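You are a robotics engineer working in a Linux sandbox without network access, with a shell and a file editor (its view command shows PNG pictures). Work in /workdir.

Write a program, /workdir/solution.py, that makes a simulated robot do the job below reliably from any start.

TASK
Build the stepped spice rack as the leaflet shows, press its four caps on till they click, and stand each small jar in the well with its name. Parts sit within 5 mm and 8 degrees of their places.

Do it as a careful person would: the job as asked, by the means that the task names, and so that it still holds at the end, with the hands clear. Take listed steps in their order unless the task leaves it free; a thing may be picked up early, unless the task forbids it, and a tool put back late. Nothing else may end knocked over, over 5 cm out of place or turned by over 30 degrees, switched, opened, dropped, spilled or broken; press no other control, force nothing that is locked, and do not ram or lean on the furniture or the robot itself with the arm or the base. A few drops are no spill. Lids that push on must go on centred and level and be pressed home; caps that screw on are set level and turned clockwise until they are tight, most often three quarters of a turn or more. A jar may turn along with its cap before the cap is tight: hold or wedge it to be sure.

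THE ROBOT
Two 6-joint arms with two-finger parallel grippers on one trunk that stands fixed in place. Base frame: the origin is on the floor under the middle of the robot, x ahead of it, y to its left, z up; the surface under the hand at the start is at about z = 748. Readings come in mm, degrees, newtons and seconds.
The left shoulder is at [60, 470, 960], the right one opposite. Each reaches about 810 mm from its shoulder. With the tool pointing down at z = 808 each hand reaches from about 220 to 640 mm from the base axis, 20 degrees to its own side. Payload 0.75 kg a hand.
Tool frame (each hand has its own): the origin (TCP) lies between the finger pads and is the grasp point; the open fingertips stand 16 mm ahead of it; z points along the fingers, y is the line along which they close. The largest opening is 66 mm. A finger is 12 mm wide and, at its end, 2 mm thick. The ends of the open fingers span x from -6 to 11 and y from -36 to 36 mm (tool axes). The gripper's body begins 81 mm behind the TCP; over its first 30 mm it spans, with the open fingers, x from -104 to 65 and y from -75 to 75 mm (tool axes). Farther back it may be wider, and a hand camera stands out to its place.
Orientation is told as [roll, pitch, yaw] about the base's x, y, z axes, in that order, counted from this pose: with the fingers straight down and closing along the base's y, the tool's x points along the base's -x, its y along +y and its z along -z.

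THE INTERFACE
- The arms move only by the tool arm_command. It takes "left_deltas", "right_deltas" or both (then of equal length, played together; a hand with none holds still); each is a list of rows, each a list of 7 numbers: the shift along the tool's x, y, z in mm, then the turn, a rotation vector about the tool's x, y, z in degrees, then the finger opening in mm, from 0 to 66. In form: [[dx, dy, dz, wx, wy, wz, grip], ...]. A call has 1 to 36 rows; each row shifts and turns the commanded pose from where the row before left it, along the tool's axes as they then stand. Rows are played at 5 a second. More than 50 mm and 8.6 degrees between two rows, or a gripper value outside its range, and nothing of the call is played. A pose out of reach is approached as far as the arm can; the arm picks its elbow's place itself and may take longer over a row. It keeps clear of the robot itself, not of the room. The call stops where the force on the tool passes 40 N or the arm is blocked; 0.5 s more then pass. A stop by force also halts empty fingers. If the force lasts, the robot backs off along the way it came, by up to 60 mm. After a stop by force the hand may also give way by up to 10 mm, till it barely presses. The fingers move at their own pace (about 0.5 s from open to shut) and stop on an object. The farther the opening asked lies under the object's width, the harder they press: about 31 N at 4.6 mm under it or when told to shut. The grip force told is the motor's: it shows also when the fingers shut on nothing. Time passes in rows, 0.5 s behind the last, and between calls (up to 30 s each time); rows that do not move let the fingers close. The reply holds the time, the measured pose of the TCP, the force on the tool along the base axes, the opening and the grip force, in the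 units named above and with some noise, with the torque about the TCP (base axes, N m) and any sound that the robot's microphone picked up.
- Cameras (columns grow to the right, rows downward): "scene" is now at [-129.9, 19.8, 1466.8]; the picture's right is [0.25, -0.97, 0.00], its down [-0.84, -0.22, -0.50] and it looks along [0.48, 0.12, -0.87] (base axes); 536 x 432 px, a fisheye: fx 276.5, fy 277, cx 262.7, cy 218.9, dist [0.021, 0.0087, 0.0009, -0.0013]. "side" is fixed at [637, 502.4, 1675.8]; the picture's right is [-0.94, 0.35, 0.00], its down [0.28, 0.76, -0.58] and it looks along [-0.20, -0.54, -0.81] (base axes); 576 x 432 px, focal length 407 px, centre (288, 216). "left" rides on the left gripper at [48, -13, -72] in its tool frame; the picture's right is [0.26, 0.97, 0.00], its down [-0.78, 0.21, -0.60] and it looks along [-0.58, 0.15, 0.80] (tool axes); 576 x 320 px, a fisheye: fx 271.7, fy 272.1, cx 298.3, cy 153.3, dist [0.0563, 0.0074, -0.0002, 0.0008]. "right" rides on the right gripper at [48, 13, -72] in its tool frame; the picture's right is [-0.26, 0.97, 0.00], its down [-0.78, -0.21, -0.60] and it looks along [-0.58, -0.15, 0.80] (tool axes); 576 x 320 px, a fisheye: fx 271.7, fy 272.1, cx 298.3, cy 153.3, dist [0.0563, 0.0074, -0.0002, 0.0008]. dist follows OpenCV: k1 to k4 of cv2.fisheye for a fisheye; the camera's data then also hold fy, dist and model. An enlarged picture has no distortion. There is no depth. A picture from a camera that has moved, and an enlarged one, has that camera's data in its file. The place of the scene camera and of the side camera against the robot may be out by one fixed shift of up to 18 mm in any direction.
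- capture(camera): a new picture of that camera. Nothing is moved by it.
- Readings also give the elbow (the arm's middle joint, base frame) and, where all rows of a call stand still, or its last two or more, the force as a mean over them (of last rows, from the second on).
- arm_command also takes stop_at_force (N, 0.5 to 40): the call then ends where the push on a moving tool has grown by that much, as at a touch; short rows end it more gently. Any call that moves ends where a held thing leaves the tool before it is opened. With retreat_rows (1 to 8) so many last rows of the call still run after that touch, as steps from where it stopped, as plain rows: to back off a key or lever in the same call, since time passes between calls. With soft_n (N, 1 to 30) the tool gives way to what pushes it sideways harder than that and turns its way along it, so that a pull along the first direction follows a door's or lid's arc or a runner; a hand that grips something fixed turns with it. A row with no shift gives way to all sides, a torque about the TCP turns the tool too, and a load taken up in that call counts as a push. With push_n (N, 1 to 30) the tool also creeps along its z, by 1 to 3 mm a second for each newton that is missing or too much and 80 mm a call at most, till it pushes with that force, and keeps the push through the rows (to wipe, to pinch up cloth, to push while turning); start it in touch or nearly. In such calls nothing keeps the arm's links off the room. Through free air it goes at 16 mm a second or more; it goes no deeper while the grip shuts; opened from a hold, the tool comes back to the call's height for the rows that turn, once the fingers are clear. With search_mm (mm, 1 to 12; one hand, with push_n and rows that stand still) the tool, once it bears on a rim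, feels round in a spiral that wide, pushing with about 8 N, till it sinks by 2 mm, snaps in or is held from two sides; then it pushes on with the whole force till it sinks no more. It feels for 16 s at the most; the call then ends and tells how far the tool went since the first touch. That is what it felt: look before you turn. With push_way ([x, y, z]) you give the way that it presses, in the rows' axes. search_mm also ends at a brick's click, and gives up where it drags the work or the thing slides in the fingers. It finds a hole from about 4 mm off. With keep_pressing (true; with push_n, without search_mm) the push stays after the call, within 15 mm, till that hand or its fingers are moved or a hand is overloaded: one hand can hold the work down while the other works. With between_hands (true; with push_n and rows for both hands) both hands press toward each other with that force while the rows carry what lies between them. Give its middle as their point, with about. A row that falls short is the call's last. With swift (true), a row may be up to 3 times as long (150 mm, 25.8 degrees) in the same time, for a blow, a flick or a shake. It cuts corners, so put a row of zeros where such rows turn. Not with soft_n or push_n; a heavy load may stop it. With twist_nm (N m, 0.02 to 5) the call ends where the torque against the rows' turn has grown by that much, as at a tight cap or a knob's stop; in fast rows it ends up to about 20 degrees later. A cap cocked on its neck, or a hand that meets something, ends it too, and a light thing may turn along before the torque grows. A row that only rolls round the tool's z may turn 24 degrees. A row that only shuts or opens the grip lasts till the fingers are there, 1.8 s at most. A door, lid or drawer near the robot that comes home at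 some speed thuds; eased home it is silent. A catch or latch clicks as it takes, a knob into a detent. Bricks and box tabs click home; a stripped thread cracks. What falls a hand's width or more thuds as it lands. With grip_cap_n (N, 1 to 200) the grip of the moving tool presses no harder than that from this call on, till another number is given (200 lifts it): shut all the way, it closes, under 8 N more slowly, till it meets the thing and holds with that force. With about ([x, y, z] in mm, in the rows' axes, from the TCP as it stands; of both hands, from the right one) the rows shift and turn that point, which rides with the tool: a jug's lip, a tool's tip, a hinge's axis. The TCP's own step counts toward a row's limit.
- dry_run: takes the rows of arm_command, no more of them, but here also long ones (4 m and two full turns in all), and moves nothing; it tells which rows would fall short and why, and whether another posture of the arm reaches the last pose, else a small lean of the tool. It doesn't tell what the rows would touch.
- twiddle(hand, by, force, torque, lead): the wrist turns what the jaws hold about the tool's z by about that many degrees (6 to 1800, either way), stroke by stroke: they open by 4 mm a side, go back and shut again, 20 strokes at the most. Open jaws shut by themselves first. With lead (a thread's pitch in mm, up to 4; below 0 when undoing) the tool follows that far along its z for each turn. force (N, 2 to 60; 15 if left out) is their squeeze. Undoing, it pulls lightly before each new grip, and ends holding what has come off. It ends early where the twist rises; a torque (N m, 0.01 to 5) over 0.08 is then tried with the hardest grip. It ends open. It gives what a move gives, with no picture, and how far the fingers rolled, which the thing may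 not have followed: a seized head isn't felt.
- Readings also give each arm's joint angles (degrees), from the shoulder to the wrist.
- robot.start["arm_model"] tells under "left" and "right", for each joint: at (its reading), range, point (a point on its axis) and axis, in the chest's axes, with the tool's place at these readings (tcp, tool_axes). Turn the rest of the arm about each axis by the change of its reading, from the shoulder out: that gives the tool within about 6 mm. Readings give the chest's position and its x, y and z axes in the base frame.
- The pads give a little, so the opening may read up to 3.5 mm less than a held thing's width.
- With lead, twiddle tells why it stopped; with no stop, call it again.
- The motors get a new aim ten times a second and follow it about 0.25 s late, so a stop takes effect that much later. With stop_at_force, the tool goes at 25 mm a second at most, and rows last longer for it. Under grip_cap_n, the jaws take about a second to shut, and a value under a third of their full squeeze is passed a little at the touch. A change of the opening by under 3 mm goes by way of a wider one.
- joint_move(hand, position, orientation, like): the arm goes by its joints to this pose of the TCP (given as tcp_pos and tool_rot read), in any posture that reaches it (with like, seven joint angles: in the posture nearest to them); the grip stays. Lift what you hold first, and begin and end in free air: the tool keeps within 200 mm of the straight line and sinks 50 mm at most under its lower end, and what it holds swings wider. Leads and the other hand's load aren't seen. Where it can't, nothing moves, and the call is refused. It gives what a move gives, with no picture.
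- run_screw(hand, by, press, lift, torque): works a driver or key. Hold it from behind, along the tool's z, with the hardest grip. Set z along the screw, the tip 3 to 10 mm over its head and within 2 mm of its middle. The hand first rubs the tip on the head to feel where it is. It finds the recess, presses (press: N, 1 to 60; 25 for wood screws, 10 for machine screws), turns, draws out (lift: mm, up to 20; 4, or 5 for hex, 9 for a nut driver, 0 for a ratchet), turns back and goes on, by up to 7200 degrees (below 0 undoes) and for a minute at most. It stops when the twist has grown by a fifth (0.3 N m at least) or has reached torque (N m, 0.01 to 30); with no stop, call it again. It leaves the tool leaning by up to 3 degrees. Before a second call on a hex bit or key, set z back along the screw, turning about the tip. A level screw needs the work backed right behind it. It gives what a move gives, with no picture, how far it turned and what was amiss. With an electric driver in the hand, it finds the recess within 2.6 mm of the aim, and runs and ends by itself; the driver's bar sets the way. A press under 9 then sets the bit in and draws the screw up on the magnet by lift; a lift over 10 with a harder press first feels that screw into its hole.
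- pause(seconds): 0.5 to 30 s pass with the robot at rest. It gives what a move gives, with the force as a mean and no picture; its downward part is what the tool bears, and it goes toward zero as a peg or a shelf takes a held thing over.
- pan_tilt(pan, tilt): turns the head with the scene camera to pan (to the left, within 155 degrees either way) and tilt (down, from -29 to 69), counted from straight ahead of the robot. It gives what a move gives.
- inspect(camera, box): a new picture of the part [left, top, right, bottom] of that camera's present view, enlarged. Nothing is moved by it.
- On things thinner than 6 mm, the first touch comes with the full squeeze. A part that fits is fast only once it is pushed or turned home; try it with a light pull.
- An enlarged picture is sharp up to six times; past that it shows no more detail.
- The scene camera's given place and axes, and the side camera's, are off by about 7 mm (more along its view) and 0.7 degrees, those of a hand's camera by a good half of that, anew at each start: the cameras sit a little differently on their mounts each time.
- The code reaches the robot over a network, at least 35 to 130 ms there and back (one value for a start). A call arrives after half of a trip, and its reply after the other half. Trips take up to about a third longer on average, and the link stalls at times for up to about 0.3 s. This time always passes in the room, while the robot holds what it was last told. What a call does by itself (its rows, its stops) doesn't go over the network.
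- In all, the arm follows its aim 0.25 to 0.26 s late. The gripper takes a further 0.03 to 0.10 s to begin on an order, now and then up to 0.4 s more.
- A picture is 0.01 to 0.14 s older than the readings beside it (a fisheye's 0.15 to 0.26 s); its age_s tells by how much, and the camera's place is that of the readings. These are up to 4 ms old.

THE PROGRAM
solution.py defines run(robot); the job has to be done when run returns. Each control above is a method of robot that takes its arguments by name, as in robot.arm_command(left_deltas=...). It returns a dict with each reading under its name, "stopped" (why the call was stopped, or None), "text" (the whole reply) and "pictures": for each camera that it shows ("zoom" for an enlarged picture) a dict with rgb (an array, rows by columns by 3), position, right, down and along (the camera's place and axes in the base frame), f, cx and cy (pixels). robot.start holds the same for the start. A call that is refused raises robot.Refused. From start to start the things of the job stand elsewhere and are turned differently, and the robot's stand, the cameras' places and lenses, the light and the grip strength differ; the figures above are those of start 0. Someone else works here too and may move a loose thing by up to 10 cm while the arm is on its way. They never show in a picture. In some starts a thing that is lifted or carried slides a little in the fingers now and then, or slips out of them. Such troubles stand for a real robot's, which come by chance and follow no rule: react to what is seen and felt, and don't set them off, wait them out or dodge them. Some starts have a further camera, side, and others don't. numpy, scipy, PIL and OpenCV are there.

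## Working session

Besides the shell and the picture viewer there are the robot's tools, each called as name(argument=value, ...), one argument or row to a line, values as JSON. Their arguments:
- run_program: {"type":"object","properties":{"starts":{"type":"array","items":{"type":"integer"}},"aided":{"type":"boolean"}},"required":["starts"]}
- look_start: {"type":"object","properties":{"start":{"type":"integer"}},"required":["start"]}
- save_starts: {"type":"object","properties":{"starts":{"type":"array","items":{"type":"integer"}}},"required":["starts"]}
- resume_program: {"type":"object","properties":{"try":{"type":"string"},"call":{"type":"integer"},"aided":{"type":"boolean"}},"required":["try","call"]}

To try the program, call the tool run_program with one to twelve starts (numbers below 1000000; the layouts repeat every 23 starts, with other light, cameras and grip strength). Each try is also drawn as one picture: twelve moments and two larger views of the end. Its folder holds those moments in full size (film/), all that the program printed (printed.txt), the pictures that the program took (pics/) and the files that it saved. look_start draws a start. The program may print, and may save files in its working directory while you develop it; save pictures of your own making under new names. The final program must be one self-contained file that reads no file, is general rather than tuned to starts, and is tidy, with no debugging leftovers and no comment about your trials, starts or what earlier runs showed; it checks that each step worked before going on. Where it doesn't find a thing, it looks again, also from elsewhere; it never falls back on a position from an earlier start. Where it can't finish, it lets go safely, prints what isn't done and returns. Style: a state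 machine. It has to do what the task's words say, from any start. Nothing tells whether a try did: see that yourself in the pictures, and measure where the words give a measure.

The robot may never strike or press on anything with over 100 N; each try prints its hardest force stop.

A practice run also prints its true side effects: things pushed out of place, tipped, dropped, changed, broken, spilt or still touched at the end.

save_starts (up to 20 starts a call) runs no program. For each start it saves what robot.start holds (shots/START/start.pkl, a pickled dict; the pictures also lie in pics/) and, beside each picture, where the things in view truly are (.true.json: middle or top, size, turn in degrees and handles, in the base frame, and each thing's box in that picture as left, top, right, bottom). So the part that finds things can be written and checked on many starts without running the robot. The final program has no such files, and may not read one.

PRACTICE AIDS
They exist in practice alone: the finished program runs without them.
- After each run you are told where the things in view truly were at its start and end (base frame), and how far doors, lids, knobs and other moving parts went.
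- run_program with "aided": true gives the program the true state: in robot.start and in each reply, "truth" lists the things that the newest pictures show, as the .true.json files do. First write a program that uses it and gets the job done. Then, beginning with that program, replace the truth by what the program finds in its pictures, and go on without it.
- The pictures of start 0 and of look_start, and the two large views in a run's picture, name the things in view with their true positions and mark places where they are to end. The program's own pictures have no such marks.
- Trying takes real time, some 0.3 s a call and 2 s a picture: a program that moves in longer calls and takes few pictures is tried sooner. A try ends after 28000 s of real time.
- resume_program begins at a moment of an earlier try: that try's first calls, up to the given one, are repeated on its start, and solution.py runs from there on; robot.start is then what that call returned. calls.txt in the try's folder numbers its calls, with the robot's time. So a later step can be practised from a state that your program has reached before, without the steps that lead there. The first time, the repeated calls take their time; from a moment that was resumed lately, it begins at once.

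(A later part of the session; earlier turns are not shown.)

```bash
cd /workdir/dev; sed -n 380,710p parts/p90_machine.py
```

```text
        giver.slide([giver.tool @ pose(-RETREAT * (step / 9) ** 2 * UP) for step in range(1, 10)])
        world.park(taker)
        return self.put_down

    def lose(self):
        """The part is not where it was thought to be."""
        self.world.parts.remove(self.part)
        self.world.hints.mirages.append(self.part)
        return self.search

    def holding(self):
        return self.arm.width > self.transfer.grasp.width - 6.0

    def swing(self):
        """By how many degrees the part has turned in the fingers."""
        return length(twist_between(self.transfer.grasp.tool, self.arm.grasp)[3:])

    def as_held(self):
        """A planner for the part as it now sits in the fingers."""
        return Planner([self.arm], self.part, self.world.obstacles(self.part),
                       [Grasp(self.arm.grasp, self.transfer.grasp.width, 0.0)])

    def weigh_up(self, doubts=(), rivals=(), head=False):
        """Measures how the part sits in the fingers; false if that cannot be seen."""
        arm, part = self.arm, self.part
        part.frame = arm.load
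        tips, across = place(arm.tool, FINGERTIP), arm.tool[:3, 1]
        axes = about_z(yaw_of(across[:, None]) - 90.0)
        shift = (0.7, 1.5, 1.5) if part.round else (1.7, 1.2, 1.7)
        doubt = part.doubt(shift, (1.0, 2.5, 1.0), pose(tips, axes))
        slid = [shifted(part.frame, -depth * UP) for depth in (5.0, 10.0, 15.0, 21.0)
                if part.kind != "cap"]
        axis = across * math.copysign(1.0, np.cross(part.middle - tips, -UP) @ across)
        angles = [-9, -4.5, 4.5, 9, 14, 19, 25] + [-35, -25, -17, 35] * (part.kind == "jar")
        swung = [nudged(part.frame, np.r_[0, 0, 0, angle * axis], tips) for angle in angles]
        fit = self.world.look(arm, [doubt, *doubts], part if head or not part.round else None,
                              [*rivals, *slid, *swung, *part.lookalikes()])
        return bool(fit) and not any(group in fit.doubted for group in ([part], self.world.rack()))

    def carry(self):
        """Takes the part to over its seat, or puts it down where it can be taken anew."""
        world, arm, part, end = self.world, self.arm, self.part, self.transfer.end
        if self.transfer.final:
            self.socket = Socket(self.seat, world.rack(), inverse(self.goal) @ end)
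            world.transit(arm, arm.lifted(self.socket.approach(12.0) @ arm.grasp, 13.0))
            return self.insert
        world.transit(arm, arm.lifted(end @ arm.grasp, 25.0))
        if not self.weigh_up() and not self.holding():
            return self.recover
        arm.column(end @ arm.grasp, 25.0, -1.0)
        self.let_go(shifted(end, (arm.load - end)[:3, 3] * (1, 1, 0)))
        fit = world.look(arm, [part.resting_doubt()])
        return self.choose if fit and not fit.doubted else self.lose

    def let_go(self, frame):
        arm, part = self.arm, self.part
        tool, part.frame = arm.tool, frame
        arm.grip(Terrain(self.world.obstacles(part)).opening(tool, self.transfer.grasp.width))
        arm.held = None
        arm.column(tool, 0.0, 35.0)

    # Mounting it

    def insert(self):
        """Lines the part up over its seat by sight, works it in, and sees whether it went in."""
        arm, part, socket, joint = self.arm, self.part, self.socket, self.socket.joint
        self.tries.update([(self.seat, "insert"), (self.seat, self.transfer.grasp)])
        attempt = self.tries[self.seat, "insert"]
        head = attempt > 1 and part.kind != "cap"
        if not self.again(self.transfer, 6):
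            return self.recover
        if not self.weigh_up(socket.doubts(), head=head):
            if not self.holding() or not self.again((self.transfer, "unseen"), 2):
                return self.recover
            arm.go(shifted(arm.tool, 6.0 * UP))
            return self.insert
        if self.swing() > 10.0 and not self.as_held().rate(arm, socket.over(0.0))[0, 0] < 9.0:
            return self.recover
        sunk = joint.entry - socket.miss(arm.load)[:, 2].min()
        if sunk > 0.0:
            arm.column(arm.tool, 0.0, sunk + 10.0)
        if part.kind == "rail":
            return self.tap
        ways = [socket.way_in(first, attempt) for first in range(socket.count)]
        first = int(np.argmin([arm.effort(way[0] @ arm.grasp, place(socket.plinth.frame, foot))
                               for way, foot in zip(ways, self.seat.feet)]))
        hover, *way = ways[first]
        if part.kind == "shelf" and socket.miss(arm.load)[:, 2].max() > joint.entry + 15.0:
            arm.go(socket.approach(11.0) @ arm.grasp)
        for _ in range(3):
            arm.go(hover @ arm.grasp)
            error = socket.miss(arm.load) - socket.miss(hover)
            log("  hover miss", first, error.round(1).tolist())
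            if np.abs(error[first, :2]).max() < 0.9:
                break
        arm.slide([frame @ arm.grasp for frame in way])
        felt = arm.load
        log("  felt", socket.miss(felt).round(1).tolist())
        seen = self.weigh_up(socket.doubts(), socket.rivals(joint.tried), head)
        log("  IN?", seen, socket.miss(arm.load).round(1).tolist())
        signs = [arm.load] * seen + [felt] * part.round
        if not (self.holding() and signs
                and all(socket.holds(frame, joint.stuck - 2.8) for frame in signs)):
            arm.slide([frame @ arm.grasp for frame in socket.way_out(arm.load)])
            askew = part.kind == "cap" and not (seen and self.swing() < 7.0)
            return self.recover if askew else self.insert
        if joint.tried:
            heights = np.linspace(joint.tried, -1.5, round(joint.tried / 3) + 2)[1:]
            arm.slide([socket.over(height) @ arm.grasp for height in heights])
            log("  sunk", socket.miss(arm.load).round(1).tolist())
        self.let_go(socket.over(0.0))
        return self.check

    def felt_height(self):
        """How far over their place the fingertips have stopped."""
        home = self.socket.over(0.0) @ self.arm.grasp
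        return (place(self.arm.tool, FINGERTIP) - place(home, FINGERTIP))[2]

    def tap(self):
        """Taps the rail on the ears of the posts, ever a little aside, till its notches take them.

        Sliding it along would not do, as the posts sway with it.
        """
        arm, socket = self.arm, self.socket
        for aside in self.TAPS:
            spot = EAR * BACK + aside * LEFT
            over, *down = (socket.frame(spot + height * UP) @ arm.grasp
                           for height in (24.5, 22.0, 19.5, 18.5, 18.0))
            arm.go(over)
            arm.slide(down, np.outer((0.0, 0.0, 3.5, 7.0), -UP))
            log("  tap", aside, "%.1f" % self.felt_height(), socket.miss(arm.load).round(1).tolist())
            if self.felt_height() < 15.0:
                return functools.partial(self.sink, aside)
            arm.slide([down[0], over])
        return self.insert

    def sink(self, aside):
        """Draws the rail across the ears till the near end drops in; shuffles the far end in."""
        arm, socket = self.arm, self.socket
        for start, end in ((EAR, -4.5), (0.0, 5.5), (0.0, -6.0)):
            path = Path(start * BACK + aside * LEFT + 9.0 * UP).move((end - start) * BACK, 11)
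            path.move(-end * BACK, 4).move(-6.0 * UP, 3)
            arm.slide([socket.frame(offsets) @ arm.grasp for offsets in path.offsets], -3.0 * UP)
            log("  sweep", end, "%.1f" % self.felt_height(), socket.miss(arm.load).round(1).tolist())
            if self.felt_height() < 7.5:
                break
        else:
            arm.slide([frame @ arm.grasp for frame in socket.way_out(arm.load)])
            return self.insert
        path = Path(aside * LEFT)
        for reach in (3.0,) if self.again("sink", 1) else (6.0, 3.0):
            path.sweep(reach * LEFT)
        arm.slide([socket.frame(offsets) @ arm.grasp for offsets in path.offsets], -5.0 * UP)
        arm.slide([socket.frame(aside * LEFT) @ arm.grasp] * 2)
        tool, across = arm.tool, arm.tool[:3, 1]
        log("  home", "%.1f" % self.felt_height(), socket.miss(arm.load).round(1).tolist())
        arm.grip(self.transfer.grasp.width + 5.0)
        path = Path(np.zeros(3))
        for reach in (3.4, 4.3, 5.2):
            path.sweep(reach * across)
        arm.slide([shifted(tool, offset) for offset in path.offsets])
        self.let_go(socket.over(0.0))
        return self.check

    def check(self):
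        """Sees whether the part stays in its seat; a doubtful sight is checked from elsewhere."""
        world, arm, part, socket = self.world, self.arm, self.part, self.socket
        sightings = []
        for number, view in enumerate(range(int(part.kind == "side" or arm.parked), 4)):
            part.frame = socket.over(0.0)
            if view and not world.visit(arm, part.middle, view, socket.broadside):
                break
            wide = 2.5, 8.0 if part.kind == "jar" else 3.0
            play = part.doubt(*(wide if number > 1 else (1.2, 0.9)))
            head = part if view or not part.round else None
            fit = world.look(arm, [play, *socket.doubts()], head, socket.rivals(0.0)[1:])
            if fit and [part] not in fit.doubted:
                log("  STAYS", socket.miss(part.frame).round(1).tolist())
                if socket.holds(part.frame, socket.joint.home):
                    self.seat.part, part.seated = part, self.seat.frame @ socket.spin
                    return self.choose
                sightings.append(part.frame)
                if len(sightings) == 2:
                    break
        if not sightings:
            return self.lose
        part.frame = sightings[-1]
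        return self.choose

    def reopen(self, seat):
        """Takes a seat up again, as its part may not sit right."""
        self.seat, self.part = seat, seat.part
        self.part.seated = seat.part = None
        self.socket = Socket(seat, self.world.rack(), np.eye(4))
        self.pressed.discard(self.part)

    def capped(self):
        return [seat for seat in reversed(self.seats) if seat.kind == "cap" and seat.part]

    def clicks_owed(self):
        """How many of the caps that are on have not clicked, or were heard to come off again."""
        sounds = self.world.robot.sounds
        return len(self.capped()) - sounds["snap"] + sounds["pop"]

    def unclicked(self):
        """Seats of the caps not yet pressed; while a click is owed, of all, the least tried first."""
        if self.clicks_owed() <= 0:
            return [seat for seat in self.capped() if seat.part not in self.pressed]
        pops = self.world.robot.sounds["pop"]
        return sorted(self.capped(), key=lambda seat: self.tries[seat, "press", pops])

    def press(self):
        """Presses a cap with shut fingertips till it clicks; a cocked one needs it off its middle."""
        world, seat, owed = self.world, self.unclicked()[0], self.clicks_owed()
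        cap, socket = seat.part, Socket(seat, world.rack(), np.eye(4))
        turn = seat, "press", world.robot.sounds["pop"]
        self.tries.update(["press", turn])
        self.transfer = world.touch([place(socket.over(0.0), CAP_HEIGHT * UP)], cap)
        if not self.transfer:
            return self.choose
        log("PRESS", seat.words, self.arm.hand, "%.1f" % self.transfer.cost, owed)
        arm, tool = self.arm, self.transfer.start @ self.transfer.grasp.tool
        touch = inverse(socket.over(0.0)) @ tool
        world.transit(arm, arm.lifted(tool, 25.0), 0.0)
        fit = world.look(arm, socket.doubts())
        if not fit or world.rack() in fit.doubted:
            return self.recover
        around = [about_z(45.0 * self.tries[turn] + angle)[:, 0] for angle in (45, 225, 135, 315)]
        for aside in 2.8 * np.array([np.zeros(3), *around]):
            tool = shifted(socket.over(0.0) @ touch, aside)
            height = self.bear_down(tool, owed)
            clicked = self.clicks_owed() < owed
            if clicked or owed <= 0 or not -6.0 < height < 4.5:
                break
        arm.column(tool, 8.0, 30.0)
        if clicked or -6.0 < height < 4.5:
            self.pressed.add(cap)
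            self.tries[turn] += 2 * clicked
            return self.choose
        self.reopen(seat)
        cap.frame = socket.over(height)
        return self.check if height < 0.0 else self.choose

    def bear_down(self, tool, owed):
        """Pushes down harder and harder until a click; tells how far over the pose the hand was."""
        arm = self.arm
        arm.go(shifted(tool, 8.0 * UP))
        arm.column(tool, 8.0, 0.0)
        for force in self.PRESSING:
            arm.lean(tool, -force * UP)
            height = (arm.tool - tool)[2, 3]
            log("  press", force, (arm.tool - tool)[:3, 3], arm.force)
            if self.clicks_owed() < owed or height < -6.0:
                break
        arm.relax()
        arm.column(tool, 0.0, 8.0)
        return height

    # Troubles, and the end

    def recover(self):
        """Backs off after something unforeseen; a part still held is put down to be taken anew."""
        world = self.world
        if not self.again("recover", 8):
            return self.finish
        for arm in world.arms:
            if not arm.parked:
                arm.relax()
                if arm.held and not self.holding():
                    world.parts.remove(arm.held)
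                    arm.held = None
                if not arm.held and arm.width > arm.opening + 3.0:
                    arm.grip(min(arm.width + 8.0, FULL_OPENING))
                arm.column(arm.tool, 0.0, 90.0 if arm.held else 30.0)
                arm.swing(arm.q)
        if not world.rack():
            return self.survey
        if not any(arm.held for arm in world.arms):
            return self.search
        moved = world.follow_rack(world.screened([world.head.zoom(world.one("plinth"), 100.0)]))
        return self.carry if moved and self.transfer.final else self.put_down

    def put_down(self):
        """Finds a place for the held part."""
        transfer = self.as_held().put_down(self.origin)
        if not transfer:
            return self.finish
        self.transfer = transfer
        return self.carry

    def inspect(self):
        """With the hands out of the way, sees that every jar still stands in its well."""
        world = self.world
        world.park()
        world.follow_rack(world.screened([world.head.zoom(world.one("plinth"), 30.0)]))
        for seat in self.seats:
            if seat.kind == "jar" and not self.tries[seat, "inspect"]:
                self.tries[seat, "inspect"] += 1
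                if not world.confirms(seat.part):
                    top = place(seat.part.frame, JAR_HEIGHT * UP)
                    self.transfer = world.touch([top], seat.part) or self.transfer
                    self.reopen(seat)
                    return self.check
        return self.finish if self.home is None else self.put_back

    def finish(self):
        """Lets go of anything still held, takes the hands away, and tells what is not done."""
        world = self.world
            if any(arm.held for arm in world.arms):
                arm, terrain = self.arm, Terrain(world.obstacles(self.part))
                drop = world.clearance(arm, terrain, arm.q[None], 0.0, arm.width)
                arm.column(shifted(arm.tool, -max(drop, 0.0) * UP), max(drop, 0.0), 0.0)
                self.let_go(arm.load)
            world.park()
        undone = [seat.words for seat in self.seats if seat.part is None]
        undone += ["click of a cap"] * self.clicks_owed()
        if self.home is not None and length(world.one("plinth").position - self.home) > 25.0:
            undone.append("pushing the rack back")
        print("Not done: " + ", ".join(undone) if undone else "The rack is built and filled.")


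def run(robot):
    builder = Builder(robot)
    builder.run(builder.survey)
```

```bash
cd /workdir/dev; cat parts/p70_planning.py; cat parts/p35_kit.py
```

```text
# ----------------------------------------------------------------------------------------------
# Planning: where there is room, how a part can be held, and by which transfers it gets home
# ----------------------------------------------------------------------------------------------

JOINT_LOW = np.array([-120.0, -70.0, 15.0, -160.0, 8.0, -168.0])
JOINT_HIGH = np.array([150.0, 69.0, 160.0, 160.0, 120.0, 168.0])
HOVER = {"side": 35.0, "shelf": 35.0, "rail": 35.0, "jar": 35.0, "cap": 30.0}
BERTH, RETREAT = 5.0, 125.0
HAND_POINTS = np.vstack([box_points(low, high, 22.0) for low, high in HAND_BOXES])


def strain(q):
    """How awkward a posture is: 0 is easy, 3 is barely usable, infinite is out of reach."""
    spare = np.minimum(q - JOINT_LOW, JOINT_HIGH - q)
    cost = (np.maximum(1.0 - spare / (25.0, 20.0, 30.0, 30.0, 22.0, 20.0), 0.0) ** 2).sum(axis=-1)
    return np.where((spare > 0.0).all(axis=-1), 6.0 * cost, np.inf)


def body_points(shape, pitch=8.0):
    """Points on the solids of a shape."""
    points = [box_points(low, high, pitch) for low, high in shape.boxes]
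    return np.vstack(points + shape.corners())


def surroundings(shape, frame, margin):
    """The room around a shape at a pose, as a thing to keep clear of."""
    low, high = shape.bounds()
    return Part("room", frame, shape=Shape().box(low - margin, high + margin))


class Terrain:
    """The height of whatever stands on the bench, for keeping the hand clear of it."""

    STEP, LOW, HIGH = 2.0, np.array([60.0, -800.0]), np.array([1100.0, 800.0])

    def __init__(self, parts, floor=TABLE_TOP, berth=0.0):
        """Loose parts count as wider by the berth."""
        self.height = np.full(self.cells(self.HIGH), floor, np.float32)
        around = berth * np.array([about_z(angle)[:, 0] for angle in range(0, 360, 45)])[:, None]
        solids = [np.vstack(place(part.frame, corners) + around * part.loose)
                  for part in parts for corners in part.shape.corners()]
        for corners in sorted(solids, key=lambda points: points[:, 2].max()):
            outline = cv2.convexHull(self.cells(corners)[:, ::-1].astype(np.int32))
            cv2.fillConvexPoly(self.height, outline, max(float(corners[:, 2].max()), floor))
        self.widened = {}

    def cells(self, points):
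        return np.rint((points[..., :2] - self.LOW) / self.STEP).astype(int)

    def level(self, points, margin):
        """The greatest height within a margin around each point."""
        if margin not in self.widened:
            size = 2 * round(margin / self.STEP) + 1
            brush = cv2.getStructuringElement(cv2.MORPH_ELLIPSE, (size, size))
            self.widened[margin] = cv2.dilate(self.height, brush)
        cells = np.clip(self.cells(points), 0, np.array(self.height.shape) - 1)
        return self.widened[margin][cells[..., 0], cells[..., 1]]

    def gap(self, frames, points, margin):
        """For each frame, the least height of its points over the things within a margin."""
        world = points @ frames[:, :3, :3].transpose(0, 2, 1) + frames[:, None, :3, 3]
        return (world[..., 2] - self.level(world, margin)).min(axis=1)

    def finger_gap(self, tools, opening, margin):
        depths = (0, 5, 10, 16, 23, 31, 40, 50, 62, 76, 92)
        return self.gap(tools, finger_points(opening, depths, 4).reshape(-1, 3), margin)

    def opening(self, tool, width):
        """The widest of a few openings around a width at which the fingers touch nothing."""
        for spare, margin in ((16.0, 6.0), (12.0, 4.0), (9.0, 2.0), (7.0, 0.0)):
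            if self.finger_gap(tool[None], min(width + spare, FULL_OPENING), margin)[0] > -0.5:
                return min(width + spare, FULL_OPENING)
        return width + 5.0

    def arm_gap(self, arm, q, tools, margin):
        """As gap, for the gripper's body and the forearm."""
        wrists = tools[:, :3, 3] - WRIST_TO_TCP * tools[:, :3, 2]
        forearm = np.linspace(wrists, arm.linkage.elbow(q), 7)
        below = forearm[..., 2] - LINK_RADIUS - self.level(forearm, LINK_RADIUS)
        return np.minimum(self.gap(tools, HAND_POINTS, margin), below.min(axis=0))


class Grasp:
    """The tool's pose in a part's frame, the width between the fingers, and how poor it is."""

    def __init__(self, tool, width, cost):
        self.tool, self.width, self.cost = tool, width, cost

    @classmethod
    def at(cls, point, axes, depth, width, cost):
        """The grasp whose fingertips reach a depth beyond a point."""
        return cls(pose(point, axes) @ pose(depth * UP - FINGERTIP), width, cost)


def grasps_for(kind):
    """All ways to hold a part; the fingers always close across its own vertical."""
    found = []
    for tilt in [*range(-30, 61, 10)] + [64] * (kind == "jar"):
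        lean, dip = (tilt / 45.0) ** 2 + (tilt < 0) * 0.8, 5.7 * abs(math.sin(math.radians(tilt)))
        if kind == "side":
            holds = ((15, 42, 0.0), (38, 50, 0.6), (-2, 56, 0.6), (63, 70, 2.0))
            found += [Grasp.at((x, 0, z), tool_axes(heading, tilt), 0.0, 10.0, lean + cost)
                      for heading in (0, 180) for x, z, cost in holds]
        elif kind == "shelf":
            found += [Grasp.at((0, y, 1.5 + dip), tool_axes(heading, tilt), 0.0, 56.0,
                               lean + (y / 75.0) ** 2 + (y / 62.0) ** 6)
                      for heading in (-90, 90) for y in range(-80, 81, 20)]
        elif kind == "rail":
            found += [Grasp.at((0, end * y, 4.0 + dip), tool_axes(heading, tilt), 0.0, 10.0,
                               lean + ((y - 70.0) / 20.0) ** 2)
                      for heading in (-90, 90) for end in (-1, 1) for y in (60, 75, 90, 100)]
        elif kind == "jar":
            found.append(Grasp.at((0, 0, 62), tool_axes(0, tilt), 6.0, 2 * JAR_RADIUS, lean))
        else:
            found += [Grasp.at((x, 0, 10.5 + abs(x) / 2), tool_axes(0, tilt), 5.0, 2 * CAP_RADIUS,
                               lean + abs(x)) for x in (0, -3, 3)]
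    for tilt in (*range(-150, -29, 15), *range(30, 151, 15)):
        if kind == "jar":
            found.append(Grasp.at((0, 0, 42), tool_axes(0, tilt), 8.0, 2 * JAR_RADIUS, 1.5))
        elif kind == "cap":
            found.append(Grasp.at((0, 0, 8.5), tool_axes(0, tilt), 3.0, 2 * CAP_RADIUS, 2.0))
    return [grasp for grasp in found
            if SHAPES[kind].distance(place(grasp.tool, HAND_POINTS)).min() > 9.0]


def rescues(roll, holds):
    """Ways to take a fallen part by its edges; each hold is a point, a heading and a width."""
    return [Grasp.at(point + (tilt**2 / 400.0 - 3.0) * face @ UP,
                     face @ tool_axes(heading + half_turn, tilt), 0.0, width, (tilt / 25.0) ** 2)
            for point, heading, width in holds for face in (rotation(roll), rotation(roll).T)
            for half_turn in (0, 180) for tilt in (-15, 0, 15, 30)]


GRASPS = {kind: grasps_for(kind) for kind in HOVER}
RESCUES = {"side": rescues((90, 0, 0), [((-62, 0, 15), 0, 30.0), ((63.5, 0, 98), 90, 23.0)]),
           "rail": rescues((0, 90, 0), [((0, y, 10), 90, 20.0) for y in (-80, -50, 50, 80)])}
TOUCHES = [Grasp.at(-np.clip(tilt / 3, -5, 5) * tool_axes(0, tilt)[:, 0], tool_axes(0, tilt), 0.0,
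                    0.0, (tilt / 30.0) ** 2) for tilt in range(-30, 51, 10)]
SHOVES = [Grasp.at((0, 0, 0), tool_axes(0, tilt), 0.0, FULL_OPENING - 4.0, 0.0)
          for tilt in (45, 55)]
SYMMETRIES = {kind: np.array([flat_pose(0, 0, 0, turn) for turn in range(0, 360, step)])
              for kind, step in (("side", 360), ("shelf", 360), ("rail", 180), ("jar", 10),
                                 ("cap", 15))}


def grasps_of(part):
    return (RESCUES if part.fallen else GRASPS)[part.kind]


class Transfer:
    """One arm takes a part at one pose and puts it down at another."""

    def __init__(self, arm, grasp, start, end, final, cost):
        self.arm, self.grasp, self.start, self.end = arm, grasp, start, end
        self.final, self.cost = final, cost


class Planner:
    """Finds the cheapest chain of transfers for one part, by way of free places on the bench."""

    TRANSFER, CARE, HOPE, LONGEST = 5.0, 2.0, 0.6, 4

    def __init__(self, arms, part, others, grasps=None, berth=0.0):
        self.arms, self.part, self.others = arms, part, others
        self.board = next(other for other in others if other.kind == "board")
        self.terrain = Terrain(others, berth=berth)
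        self.grasps = grasps or grasps_of(part)

    def rate(self, arm, frame):
        """The cost of holding the part at this pose: a row for each symmetry, a column a grasp."""
        kind = self.part.kind
        tools = (frame @ SYMMETRIES[kind])[:, None] @ np.array([g.tool for g in self.grasps])
        cost = np.full(tools.shape[:2], np.inf)
        usable = (tools[..., 2, 2] < -0.42) & (np.abs(tools[..., 2, 1]) < 0.3)
        tools = tools[usable]
        q = arm.calibration.rough_joints(tools)
        raised = arm.calibration.rough_joints(pose(HOVER[kind] * UP) @ tools)
        costs = strain(q) + 0.25 * strain(raised) + 4.0 * tools[:, 2, 1] ** 2
        usable[usable] = reached = np.isfinite(costs)
        tools, q, costs = tools[reached], q[reached], costs[reached]
        if len(tools):
            opening, terrain = self.grasps[0].width + 4.0, self.terrain
            costs[terrain.finger_gap(tools, opening, 0.0) < -0.5] = np.inf
            costs[terrain.arm_gap(arm, q, tools, 8.0) < 4.0] = np.inf
            for margin in (2.0, 4.0, 8.0):
                costs += 3.0 / margin * (terrain.finger_gap(tools, opening, margin) < -0.5)
            sight = np.linspace(arm.calibration.mount[:3, 3], FINGERTIP, 13)[:-2]
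            costs += 3.0 * (kind == "cap") * (terrain.gap(tools, sight, 2.0) < 0.0)
            costs += 3.0 * self.grazes(arm, frame, tools, opening)
            cost[usable] = costs + 1.0 * (terrain.arm_gap(arm, q, tools, 18.0) < 10.0)
        return cost

    def grazes(self, arm, frame, tools, opening):
        """Which holds bring the part or the fingers near something, where they rise aslant."""
        found, points = np.zeros(len(tools), bool), body_points(self.part.shape, 14.0)
        for rise in (60.0, 90.0, 120.0):
            lifts = np.tile(np.eye(4), (len(tools), 1, 1))
            lifts[:, :3, 3] = arm.lifts(tools, rise)
            aslant = np.linalg.norm(lifts[:, :2, 3], axis=1) > 3.0
            if aslant.any():
                lifts = lifts[aslant]
                found[aslant] |= self.terrain.gap(lifts @ frame, points, 12.0) < 5.0
                found[aslant] |= self.terrain.finger_gap(lifts @ tools[aslant], opening, 8.0) < 5.0
        return found

    def easiest(self, frames):
        """The easiest way to have a hand on the part at one of these poses, or None."""
        best = None
        own = np.array([grasp.cost for grasp in self.grasps])
        for (rank, frame), arm in itertools.product(enumerate(frames), self.arms):
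            if best and best.cost < 0.02 * rank:
                break
            costs = self.rate(arm, frame) + own + 0.02 * rank
            spin, grasp = np.unravel_index(costs.argmin(), costs.shape)
            if costs.min() < (best.cost if best else np.inf):
                spun = frame @ SYMMETRIES[self.part.kind][spin]
                best = Transfer(arm, self.grasps[grasp], spun, spun, False, costs.min())
        return best

    def free_places(self, reserved=()):
        """Poses in which the part would rest on the board or the table with room around it."""
        kind = self.part.kind
        rests = [flat_pose(0, 0, 0, yaw) for yaw in ([0] if self.part.round else range(0, 360, 30))]
        pitch = 25.0 if self.part.round else 40.0
        if self.part.round and not self.part.upright:
            low, high = self.part.shape.bounds()
            lying = pose((-high[2] / 2, 0, high[0]), rotation((0, 90, 0)))
            rests += [flat_pose(0, 0, 0, yaw) @ lying for yaw in range(0, 360, 45)]
            pitch = 55.0
        ticks = [np.arange(*ends, pitch) for ends in zip(TABLE_LOW + 25.0, TABLE_HIGH - 25.0)]
        spots = place(self.board.frame, [(x, y, 0.0) for x, y in itertools.product(*ticks)])
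        spots[:, 2] = level_under(self.board, spots)
        frames = np.array([shifted(rest, spot) for spot in spots for rest in rests])
        points = body_points(self.part.shape, 12.0)
        world = points @ frames[:, :3, :3].transpose(0, 2, 1) + frames[:, None, :3, 3]
        floor = world[..., 2].min(axis=1, keepdims=True)
        local = place(inverse(self.board.frame), world)[..., :2]
        free = ((local > TABLE_LOW + 10.0) & (local < TABLE_HIGH - 10.0)).all(axis=(1, 2))
        free &= (Terrain([*self.others, *reserved]).level(world, 8.0) < floor + 2.5).all(axis=1)
        borne = level_under(self.board, world) > floor - 2.5
        free &= borne.mean(axis=1) > (0.99 if kind != "shelf" else 0.8)
        return list(frames[free])

    def put_down(self, known):
        """A transfer to a known or a near place, which ends before the fingers touch down."""
        grasp = self.grasps[0]
        tips = place(grasp.tool, finger_points(grasp.width, (0.0, 16.0), 4).reshape(-1, 3))
        places = known + sorted(self.free_places(),
                                key=lambda frame: length(frame[:3, 3] - self.part.position))
        lowest = [place(frame, tips)[:, 2].min() - level_under(self.board, frame[:3, 3])
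                  for frame in places]
        return self.easiest([shifted(frame, max(1.0 - height, 0.0) * UP)
                             for frame, height in zip(places, lowest)])

    def route(self, goal=None, reserved=()):
        """Transfers to the goal, or without one to any free place; None if there are none.

        For a fallen part only the taking up is planned, as it has to change hands first.
        """
        if self.part.fallen:
            hold = self.easiest([self.part.frame])
            return hold and [hold]
        places = [self.part.frame] + ([goal] if goal is not None else [])
        rated = {}
        if goal is not None:
            direct = self.cheapest(places, rated, True)
            if direct and direct[0].cost < 2 * self.TRANSFER + 3.0:
                return direct
        places += self.free_places(reserved)
        return self.cheapest(places, rated, goal is not None) if len(places) > 1 else None

    def cheapest(self, places, rated, to_goal):
        """Shortest paths over hoped-for costs, which are worked out as paths come to use them."""
        own = np.array([grasp.cost for grasp in self.grasps])
        spots = np.array([place(frame, self.part.shape.middle) for frame in places])
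        costs = np.empty((len(self.arms), len(places), len(own)))
        for hand, arm in enumerate(self.arms):
            away = np.linalg.norm(spots - arm.linkage.shoulder, axis=1)
            hope = self.HOPE + np.maximum(away - 560.0, 0.0) / 60.0
            costs[hand] = np.where(away > 900.0, np.inf, hope)[:, None]
        ends = [1] if to_goal else range(1, len(places))
        detour = np.linalg.norm(spots[:, None] - spots[:1 + to_goal], axis=2).sum(axis=1) / 400.0
        detour[:1 + to_goal] = 0.0
        known, wanted = set(), set(itertools.product(range(len(self.arms)), (0, ends[0])))
        while True:
            for hand, spot in wanted:
                if (hand, spot) not in rated:
                    care = self.CARE if to_goal and spot == 1 else 1.0
                    rated[hand, spot] = care * self.rate(self.arms[hand], places[spot])
                costs[hand, spot] = rated[hand, spot].min(axis=0)
            best = np.r_[0.0, np.full(len(places) - 1, np.inf)]
            legs, finishes = [], []
            for _ in range(self.LONGEST):
                taken = best[:, None] + costs
                holding = taken.min(axis=1) + own + self.TRANSFER
                put = (holding[:, None] + costs).transpose(1, 0, 2).reshape(len(places), -1)
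                legs.append((taken.argmin(axis=1), put.argmin(axis=1)))
                best = put.min(axis=1) + detour
                finishes.append(best[ends])
            count, end = np.unravel_index(np.argmin(finishes), np.shape(finishes))
            total, spot, steps = finishes[count][end], ends[end], []
            if not np.isfinite(total):
                return None
            for sources, choices in legs[count::-1]:
                hand, grasp = divmod(choices[spot], len(own))
                steps.insert(0, (hand, grasp, sources[hand, grasp], spot))
                spot = sources[hand, grasp]
            known.update(wanted)
            wanted = {(hand, spot) for hand, _, *stops in steps for spot in stops} - known
            if not wanted:
                break
        symmetries = SYMMETRIES[self.part.kind]
        return [Transfer(self.arms[hand], self.grasps[grasp],
                         *(places[spot] @ symmetries[rated[hand, spot][:, grasp].argmin()]
                           for spot in (start, end)), to_goal and end == 1, total)
                for hand, grasp, start, end in steps]
# ----------------------------------------------------------------------------------------------
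# The kit. Each part's origin is the middle of its underside. In the finished rack x runs from
# the front to the back and y to the left.
# ----------------------------------------------------------------------------------------------

TABLE_TOP, BOARD_TOP = 748.0, 760.0
BOARD_HALF = np.array([169.7, 429.5])
HOLDERS = ((-105.0, 90.0), (-105.0, -90.0))
PLINTH_HEIGHT, GROOVE_DEPTH = 20.0, 12.0
SIDE_Y = 145.0
LOW_PEG, HIGH_PEG = (-42.4, 30.0), (21.0, 78.0)
PEG_HEIGHT = 24.0
SHELF_THICKNESS, WELL_DEPTH, WELL_PITCH = 14.0, 7.0, 51.0
RAIL_SEAT = (63.5, 105.0)
JAR_RADIUS, JAR_HEIGHT = 20.0, 70.0
CAP_RADIUS, CAP_HEIGHT = 9.0, 17.0
WEIGHTS = {"side": 0.7, "shelf": 1.3, "rail": 0.3, "jar": 0.7, "cap": 0.0}


def plinth_shape():
    shape = Shape().box((-88, -162, 0), (88, 162, PLINTH_HEIGHT))
    for y in (SIDE_Y, -SIDE_Y):
        shape.loop([(x, y + across, PLINTH_HEIGHT) for x, across in
                    ((-75.6, -5.5), (75.6, -5.5), (75.6, 5.5), (-75.6, 5.5))])
    return shape


def side_shape():
    low, high = LOW_PEG[1], HIGH_PEG[1]
    shape = Shape().prism([(-75, 0), (75, 0), (75, 125), (69, 125), (69, 115), (58, 115), (58, 125),
                           (52, 125), (52, high), (-10, high), (-10, low), (-75, low)], -5, 5)
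    for front, back, top in ((-75, 75, low), (-10, 75, high), (52, 75, 115), (52, 58, 125),
                             (69, 75, 125)):
        shape.box((front, -5, 0), (back, 5, top), outlined=False)
    for x, z in (LOW_PEG, HIGH_PEG):
        shape.drum(x, 0, 4.0, z, z + PEG_HEIGHT - 0.5).ring(x, 0, z + PEG_HEIGHT - 0.2, 3.5)
        shape.lathe(x, 0, [(4.0, z), (4.0, z + PEG_HEIGHT - 1.0)])
    return shape


def shelf_shape():
    shape = Shape().box((-28, -156, 0), (28, 156, SHELF_THICKNESS))
    for well in range(-2, 3):
        shape.ring(0, well * WELL_PITCH, SHELF_THICKNESS, 21.0)
    for y in (SIDE_Y, -SIDE_Y):
        shape.ring(0, y, SHELF_THICKNESS, 4.5)
    return shape


def rail_shape():
    inner, outer = SIDE_Y - 5.8, SIDE_Y + 5.8
    shape = Shape()
    for near, far, bottom in ((-158, 158, 10), (-inner, inner, 0), (outer, 158, 0),
                              (-158, -outer, 0)):
        shape.box((-5, near, bottom), (5, far, 20), outlined=False)
    half = [(inner, 0), (inner, 10), (outer, 10), (outer, 0), (158, 0), (158, 20)]
    profile = half + [(-y, z) for y, z in reversed(half)]
    for x in (-5, 5):
        shape.loop([(x, y, z) for y, z in profile])
    shape.lines += [(np.array([-5.0, y, z]), np.array([5.0, y, z])) for y, z in profile]
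    return shape


def jar_shape():
    spice, filling, lid, top = 18.3, 46.5, 56.2, 70.6
    shape = Shape().drum(0, 0, spice, 0, top).drum(0, 0, JAR_RADIUS, lid, top - 1.0)
    for z, radius in ((top, 19.0), (top, 17.5), (lid, JAR_RADIUS), (filling, spice), (3.0, spice)):
        shape.ring(0, 0, z, radius)
    shape.lathe(0, 0, [(spice, 3.0), (spice, filling)])
    return shape.lathe(0, 0, [(JAR_RADIUS, lid), (JAR_RADIUS, top - 1.0), (19.0, top)])


def cap_shape():
    shoulder, crown, foot = 12.3, 6.05, 8.8
    shape = Shape().drum(0, 0, CAP_RADIUS, 0, shoulder).drum(0, 0, crown, 0, CAP_HEIGHT)
    shape.ring(0, 0, CAP_HEIGHT, crown).ring(0, 0, 0, foot)
    return shape.lathe(0, 0, [(foot, 0), (CAP_RADIUS, shoulder), (crown, CAP_HEIGHT)])


def board_shape():
    """The work board, from the middle of its top, with the two holders for the sides."""
    shape = Shape().box((*-BOARD_HALF, TABLE_TOP - BOARD_TOP), (*BOARD_HALF, 0))
    for x, y in HOLDERS:
        for near in (-16.0, 5.6):
            shape.box((x + near, y - 30, 0), (x + near + 10.4, y + 30, 13))
    return shape


def leaflet_shape():
    """The leaflet on its easel, from the middle of its lower edge."""
    half, depth, height = 212.0, 140.0, 275.0
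    shape = Shape().line((0, -half, 3), (0, half, 3))
    for y in (half, -half):
        shape.line((0, y, 3), (depth / 3, y, height / 3 + 2))
    for step in np.arange(8) / 8:
        shape.box((depth * step + 2, -half, 0), (depth + 20, half, height * step + 3), False)
    return shape


SHAPES = {"plinth": plinth_shape(), "side": side_shape(), "shelf": shelf_shape(),
          "rail": rail_shape(), "jar": jar_shape(), "cap": cap_shape(), "board": board_shape(),
          "leaflet": leaflet_shape()}


class Part(Body):
    """A thing of the job. Once it is mounted, seated is its pose in the plinth's frame."""

    def __init__(self, kind, frame, name="", shape=None):
        super().__init__(shape or SHAPES[kind], frame, name or kind)
        self.kind = kind
        self.seated = None

    @property
    def mounted(self):
        return self.seated is not None

    @property
    def loose(self):
        return self.kind in WEIGHTS and not self.mounted

    @property
    def round(self):
        return self.kind in ("jar", "cap")

    @property
    def middle(self):
        return place(self.frame, self.shape.middle)

    @property
    def lowest(self):
        return place(self.frame, np.vstack(self.shape.corners()))[:, 2].min()

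    @property
    def upright(self):
        return lean_of(self.frame) < 30.0

    @property
    def fallen(self):
        """Whether it lies in such a way that one hand cannot set it up again."""
        return self.kind in ("side", "rail") and lean_of(self.frame) > 55.0

    def overlaps(self, other):
        """Whether the two reach well into each other."""
        low, high = self.shape.bounds()
        points = np.vstack([box_points(low + 4.0, high - 4.0, 5.0), self.shape.middle])
        points = points[self.shape.distance(points) < -3.0]
        points = place(inverse(other.frame) @ self.frame, points)
        return other.kind != "board" and bool((other.shape.distance(points) < -1.0).any())

    def doubt(self, shift, turn, frame=None):
        """The spread of the pose, about a frame or else in world axes about the part's middle."""
        frame = pose(self.middle) if frame is None else frame
        scatter = own_spread(frame, shift, turn)
        if self.round:
            scatter[3:] -= np.outer(self.frame[:3, 2], self.frame[:3, 2]) @ scatter[3:]
        return [self], np.where(np.abs(scatter) > 1e-6, scatter, 0.0), frame[:3, 3]

    def lookalikes(self):
        """Poses that look much like the present one: those of a rail moved lengthwise."""
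        return [self.frame @ pose((0, way, 0)) for way in (-8.0, -4.0, 4.0, 8.0)
                if self.kind == "rail"]

    def resting_doubt(self):
        """The doubt about a loose part that has not been seen from nearby."""
        if self.round:
            return self.doubt((3.0, 3.0, 0.7), (0.0, 0.0, 5.0))
        if self.fallen:
            return self.doubt(4.0, 2.5)
        shift = {"rail": (2.5, 6.0, 0.7), "shelf": (3.0, 3.0, 1.5), "side": (3.0, 3.0, 0.7)}
        turn = {"rail": (0.5, 0.0, 1.5), "shelf": (0.5, 3.0, 1.5), "side": (2.0, 0.5, 1.5)}
        return self.doubt(shift[self.kind], turn[self.kind], self.frame)
```

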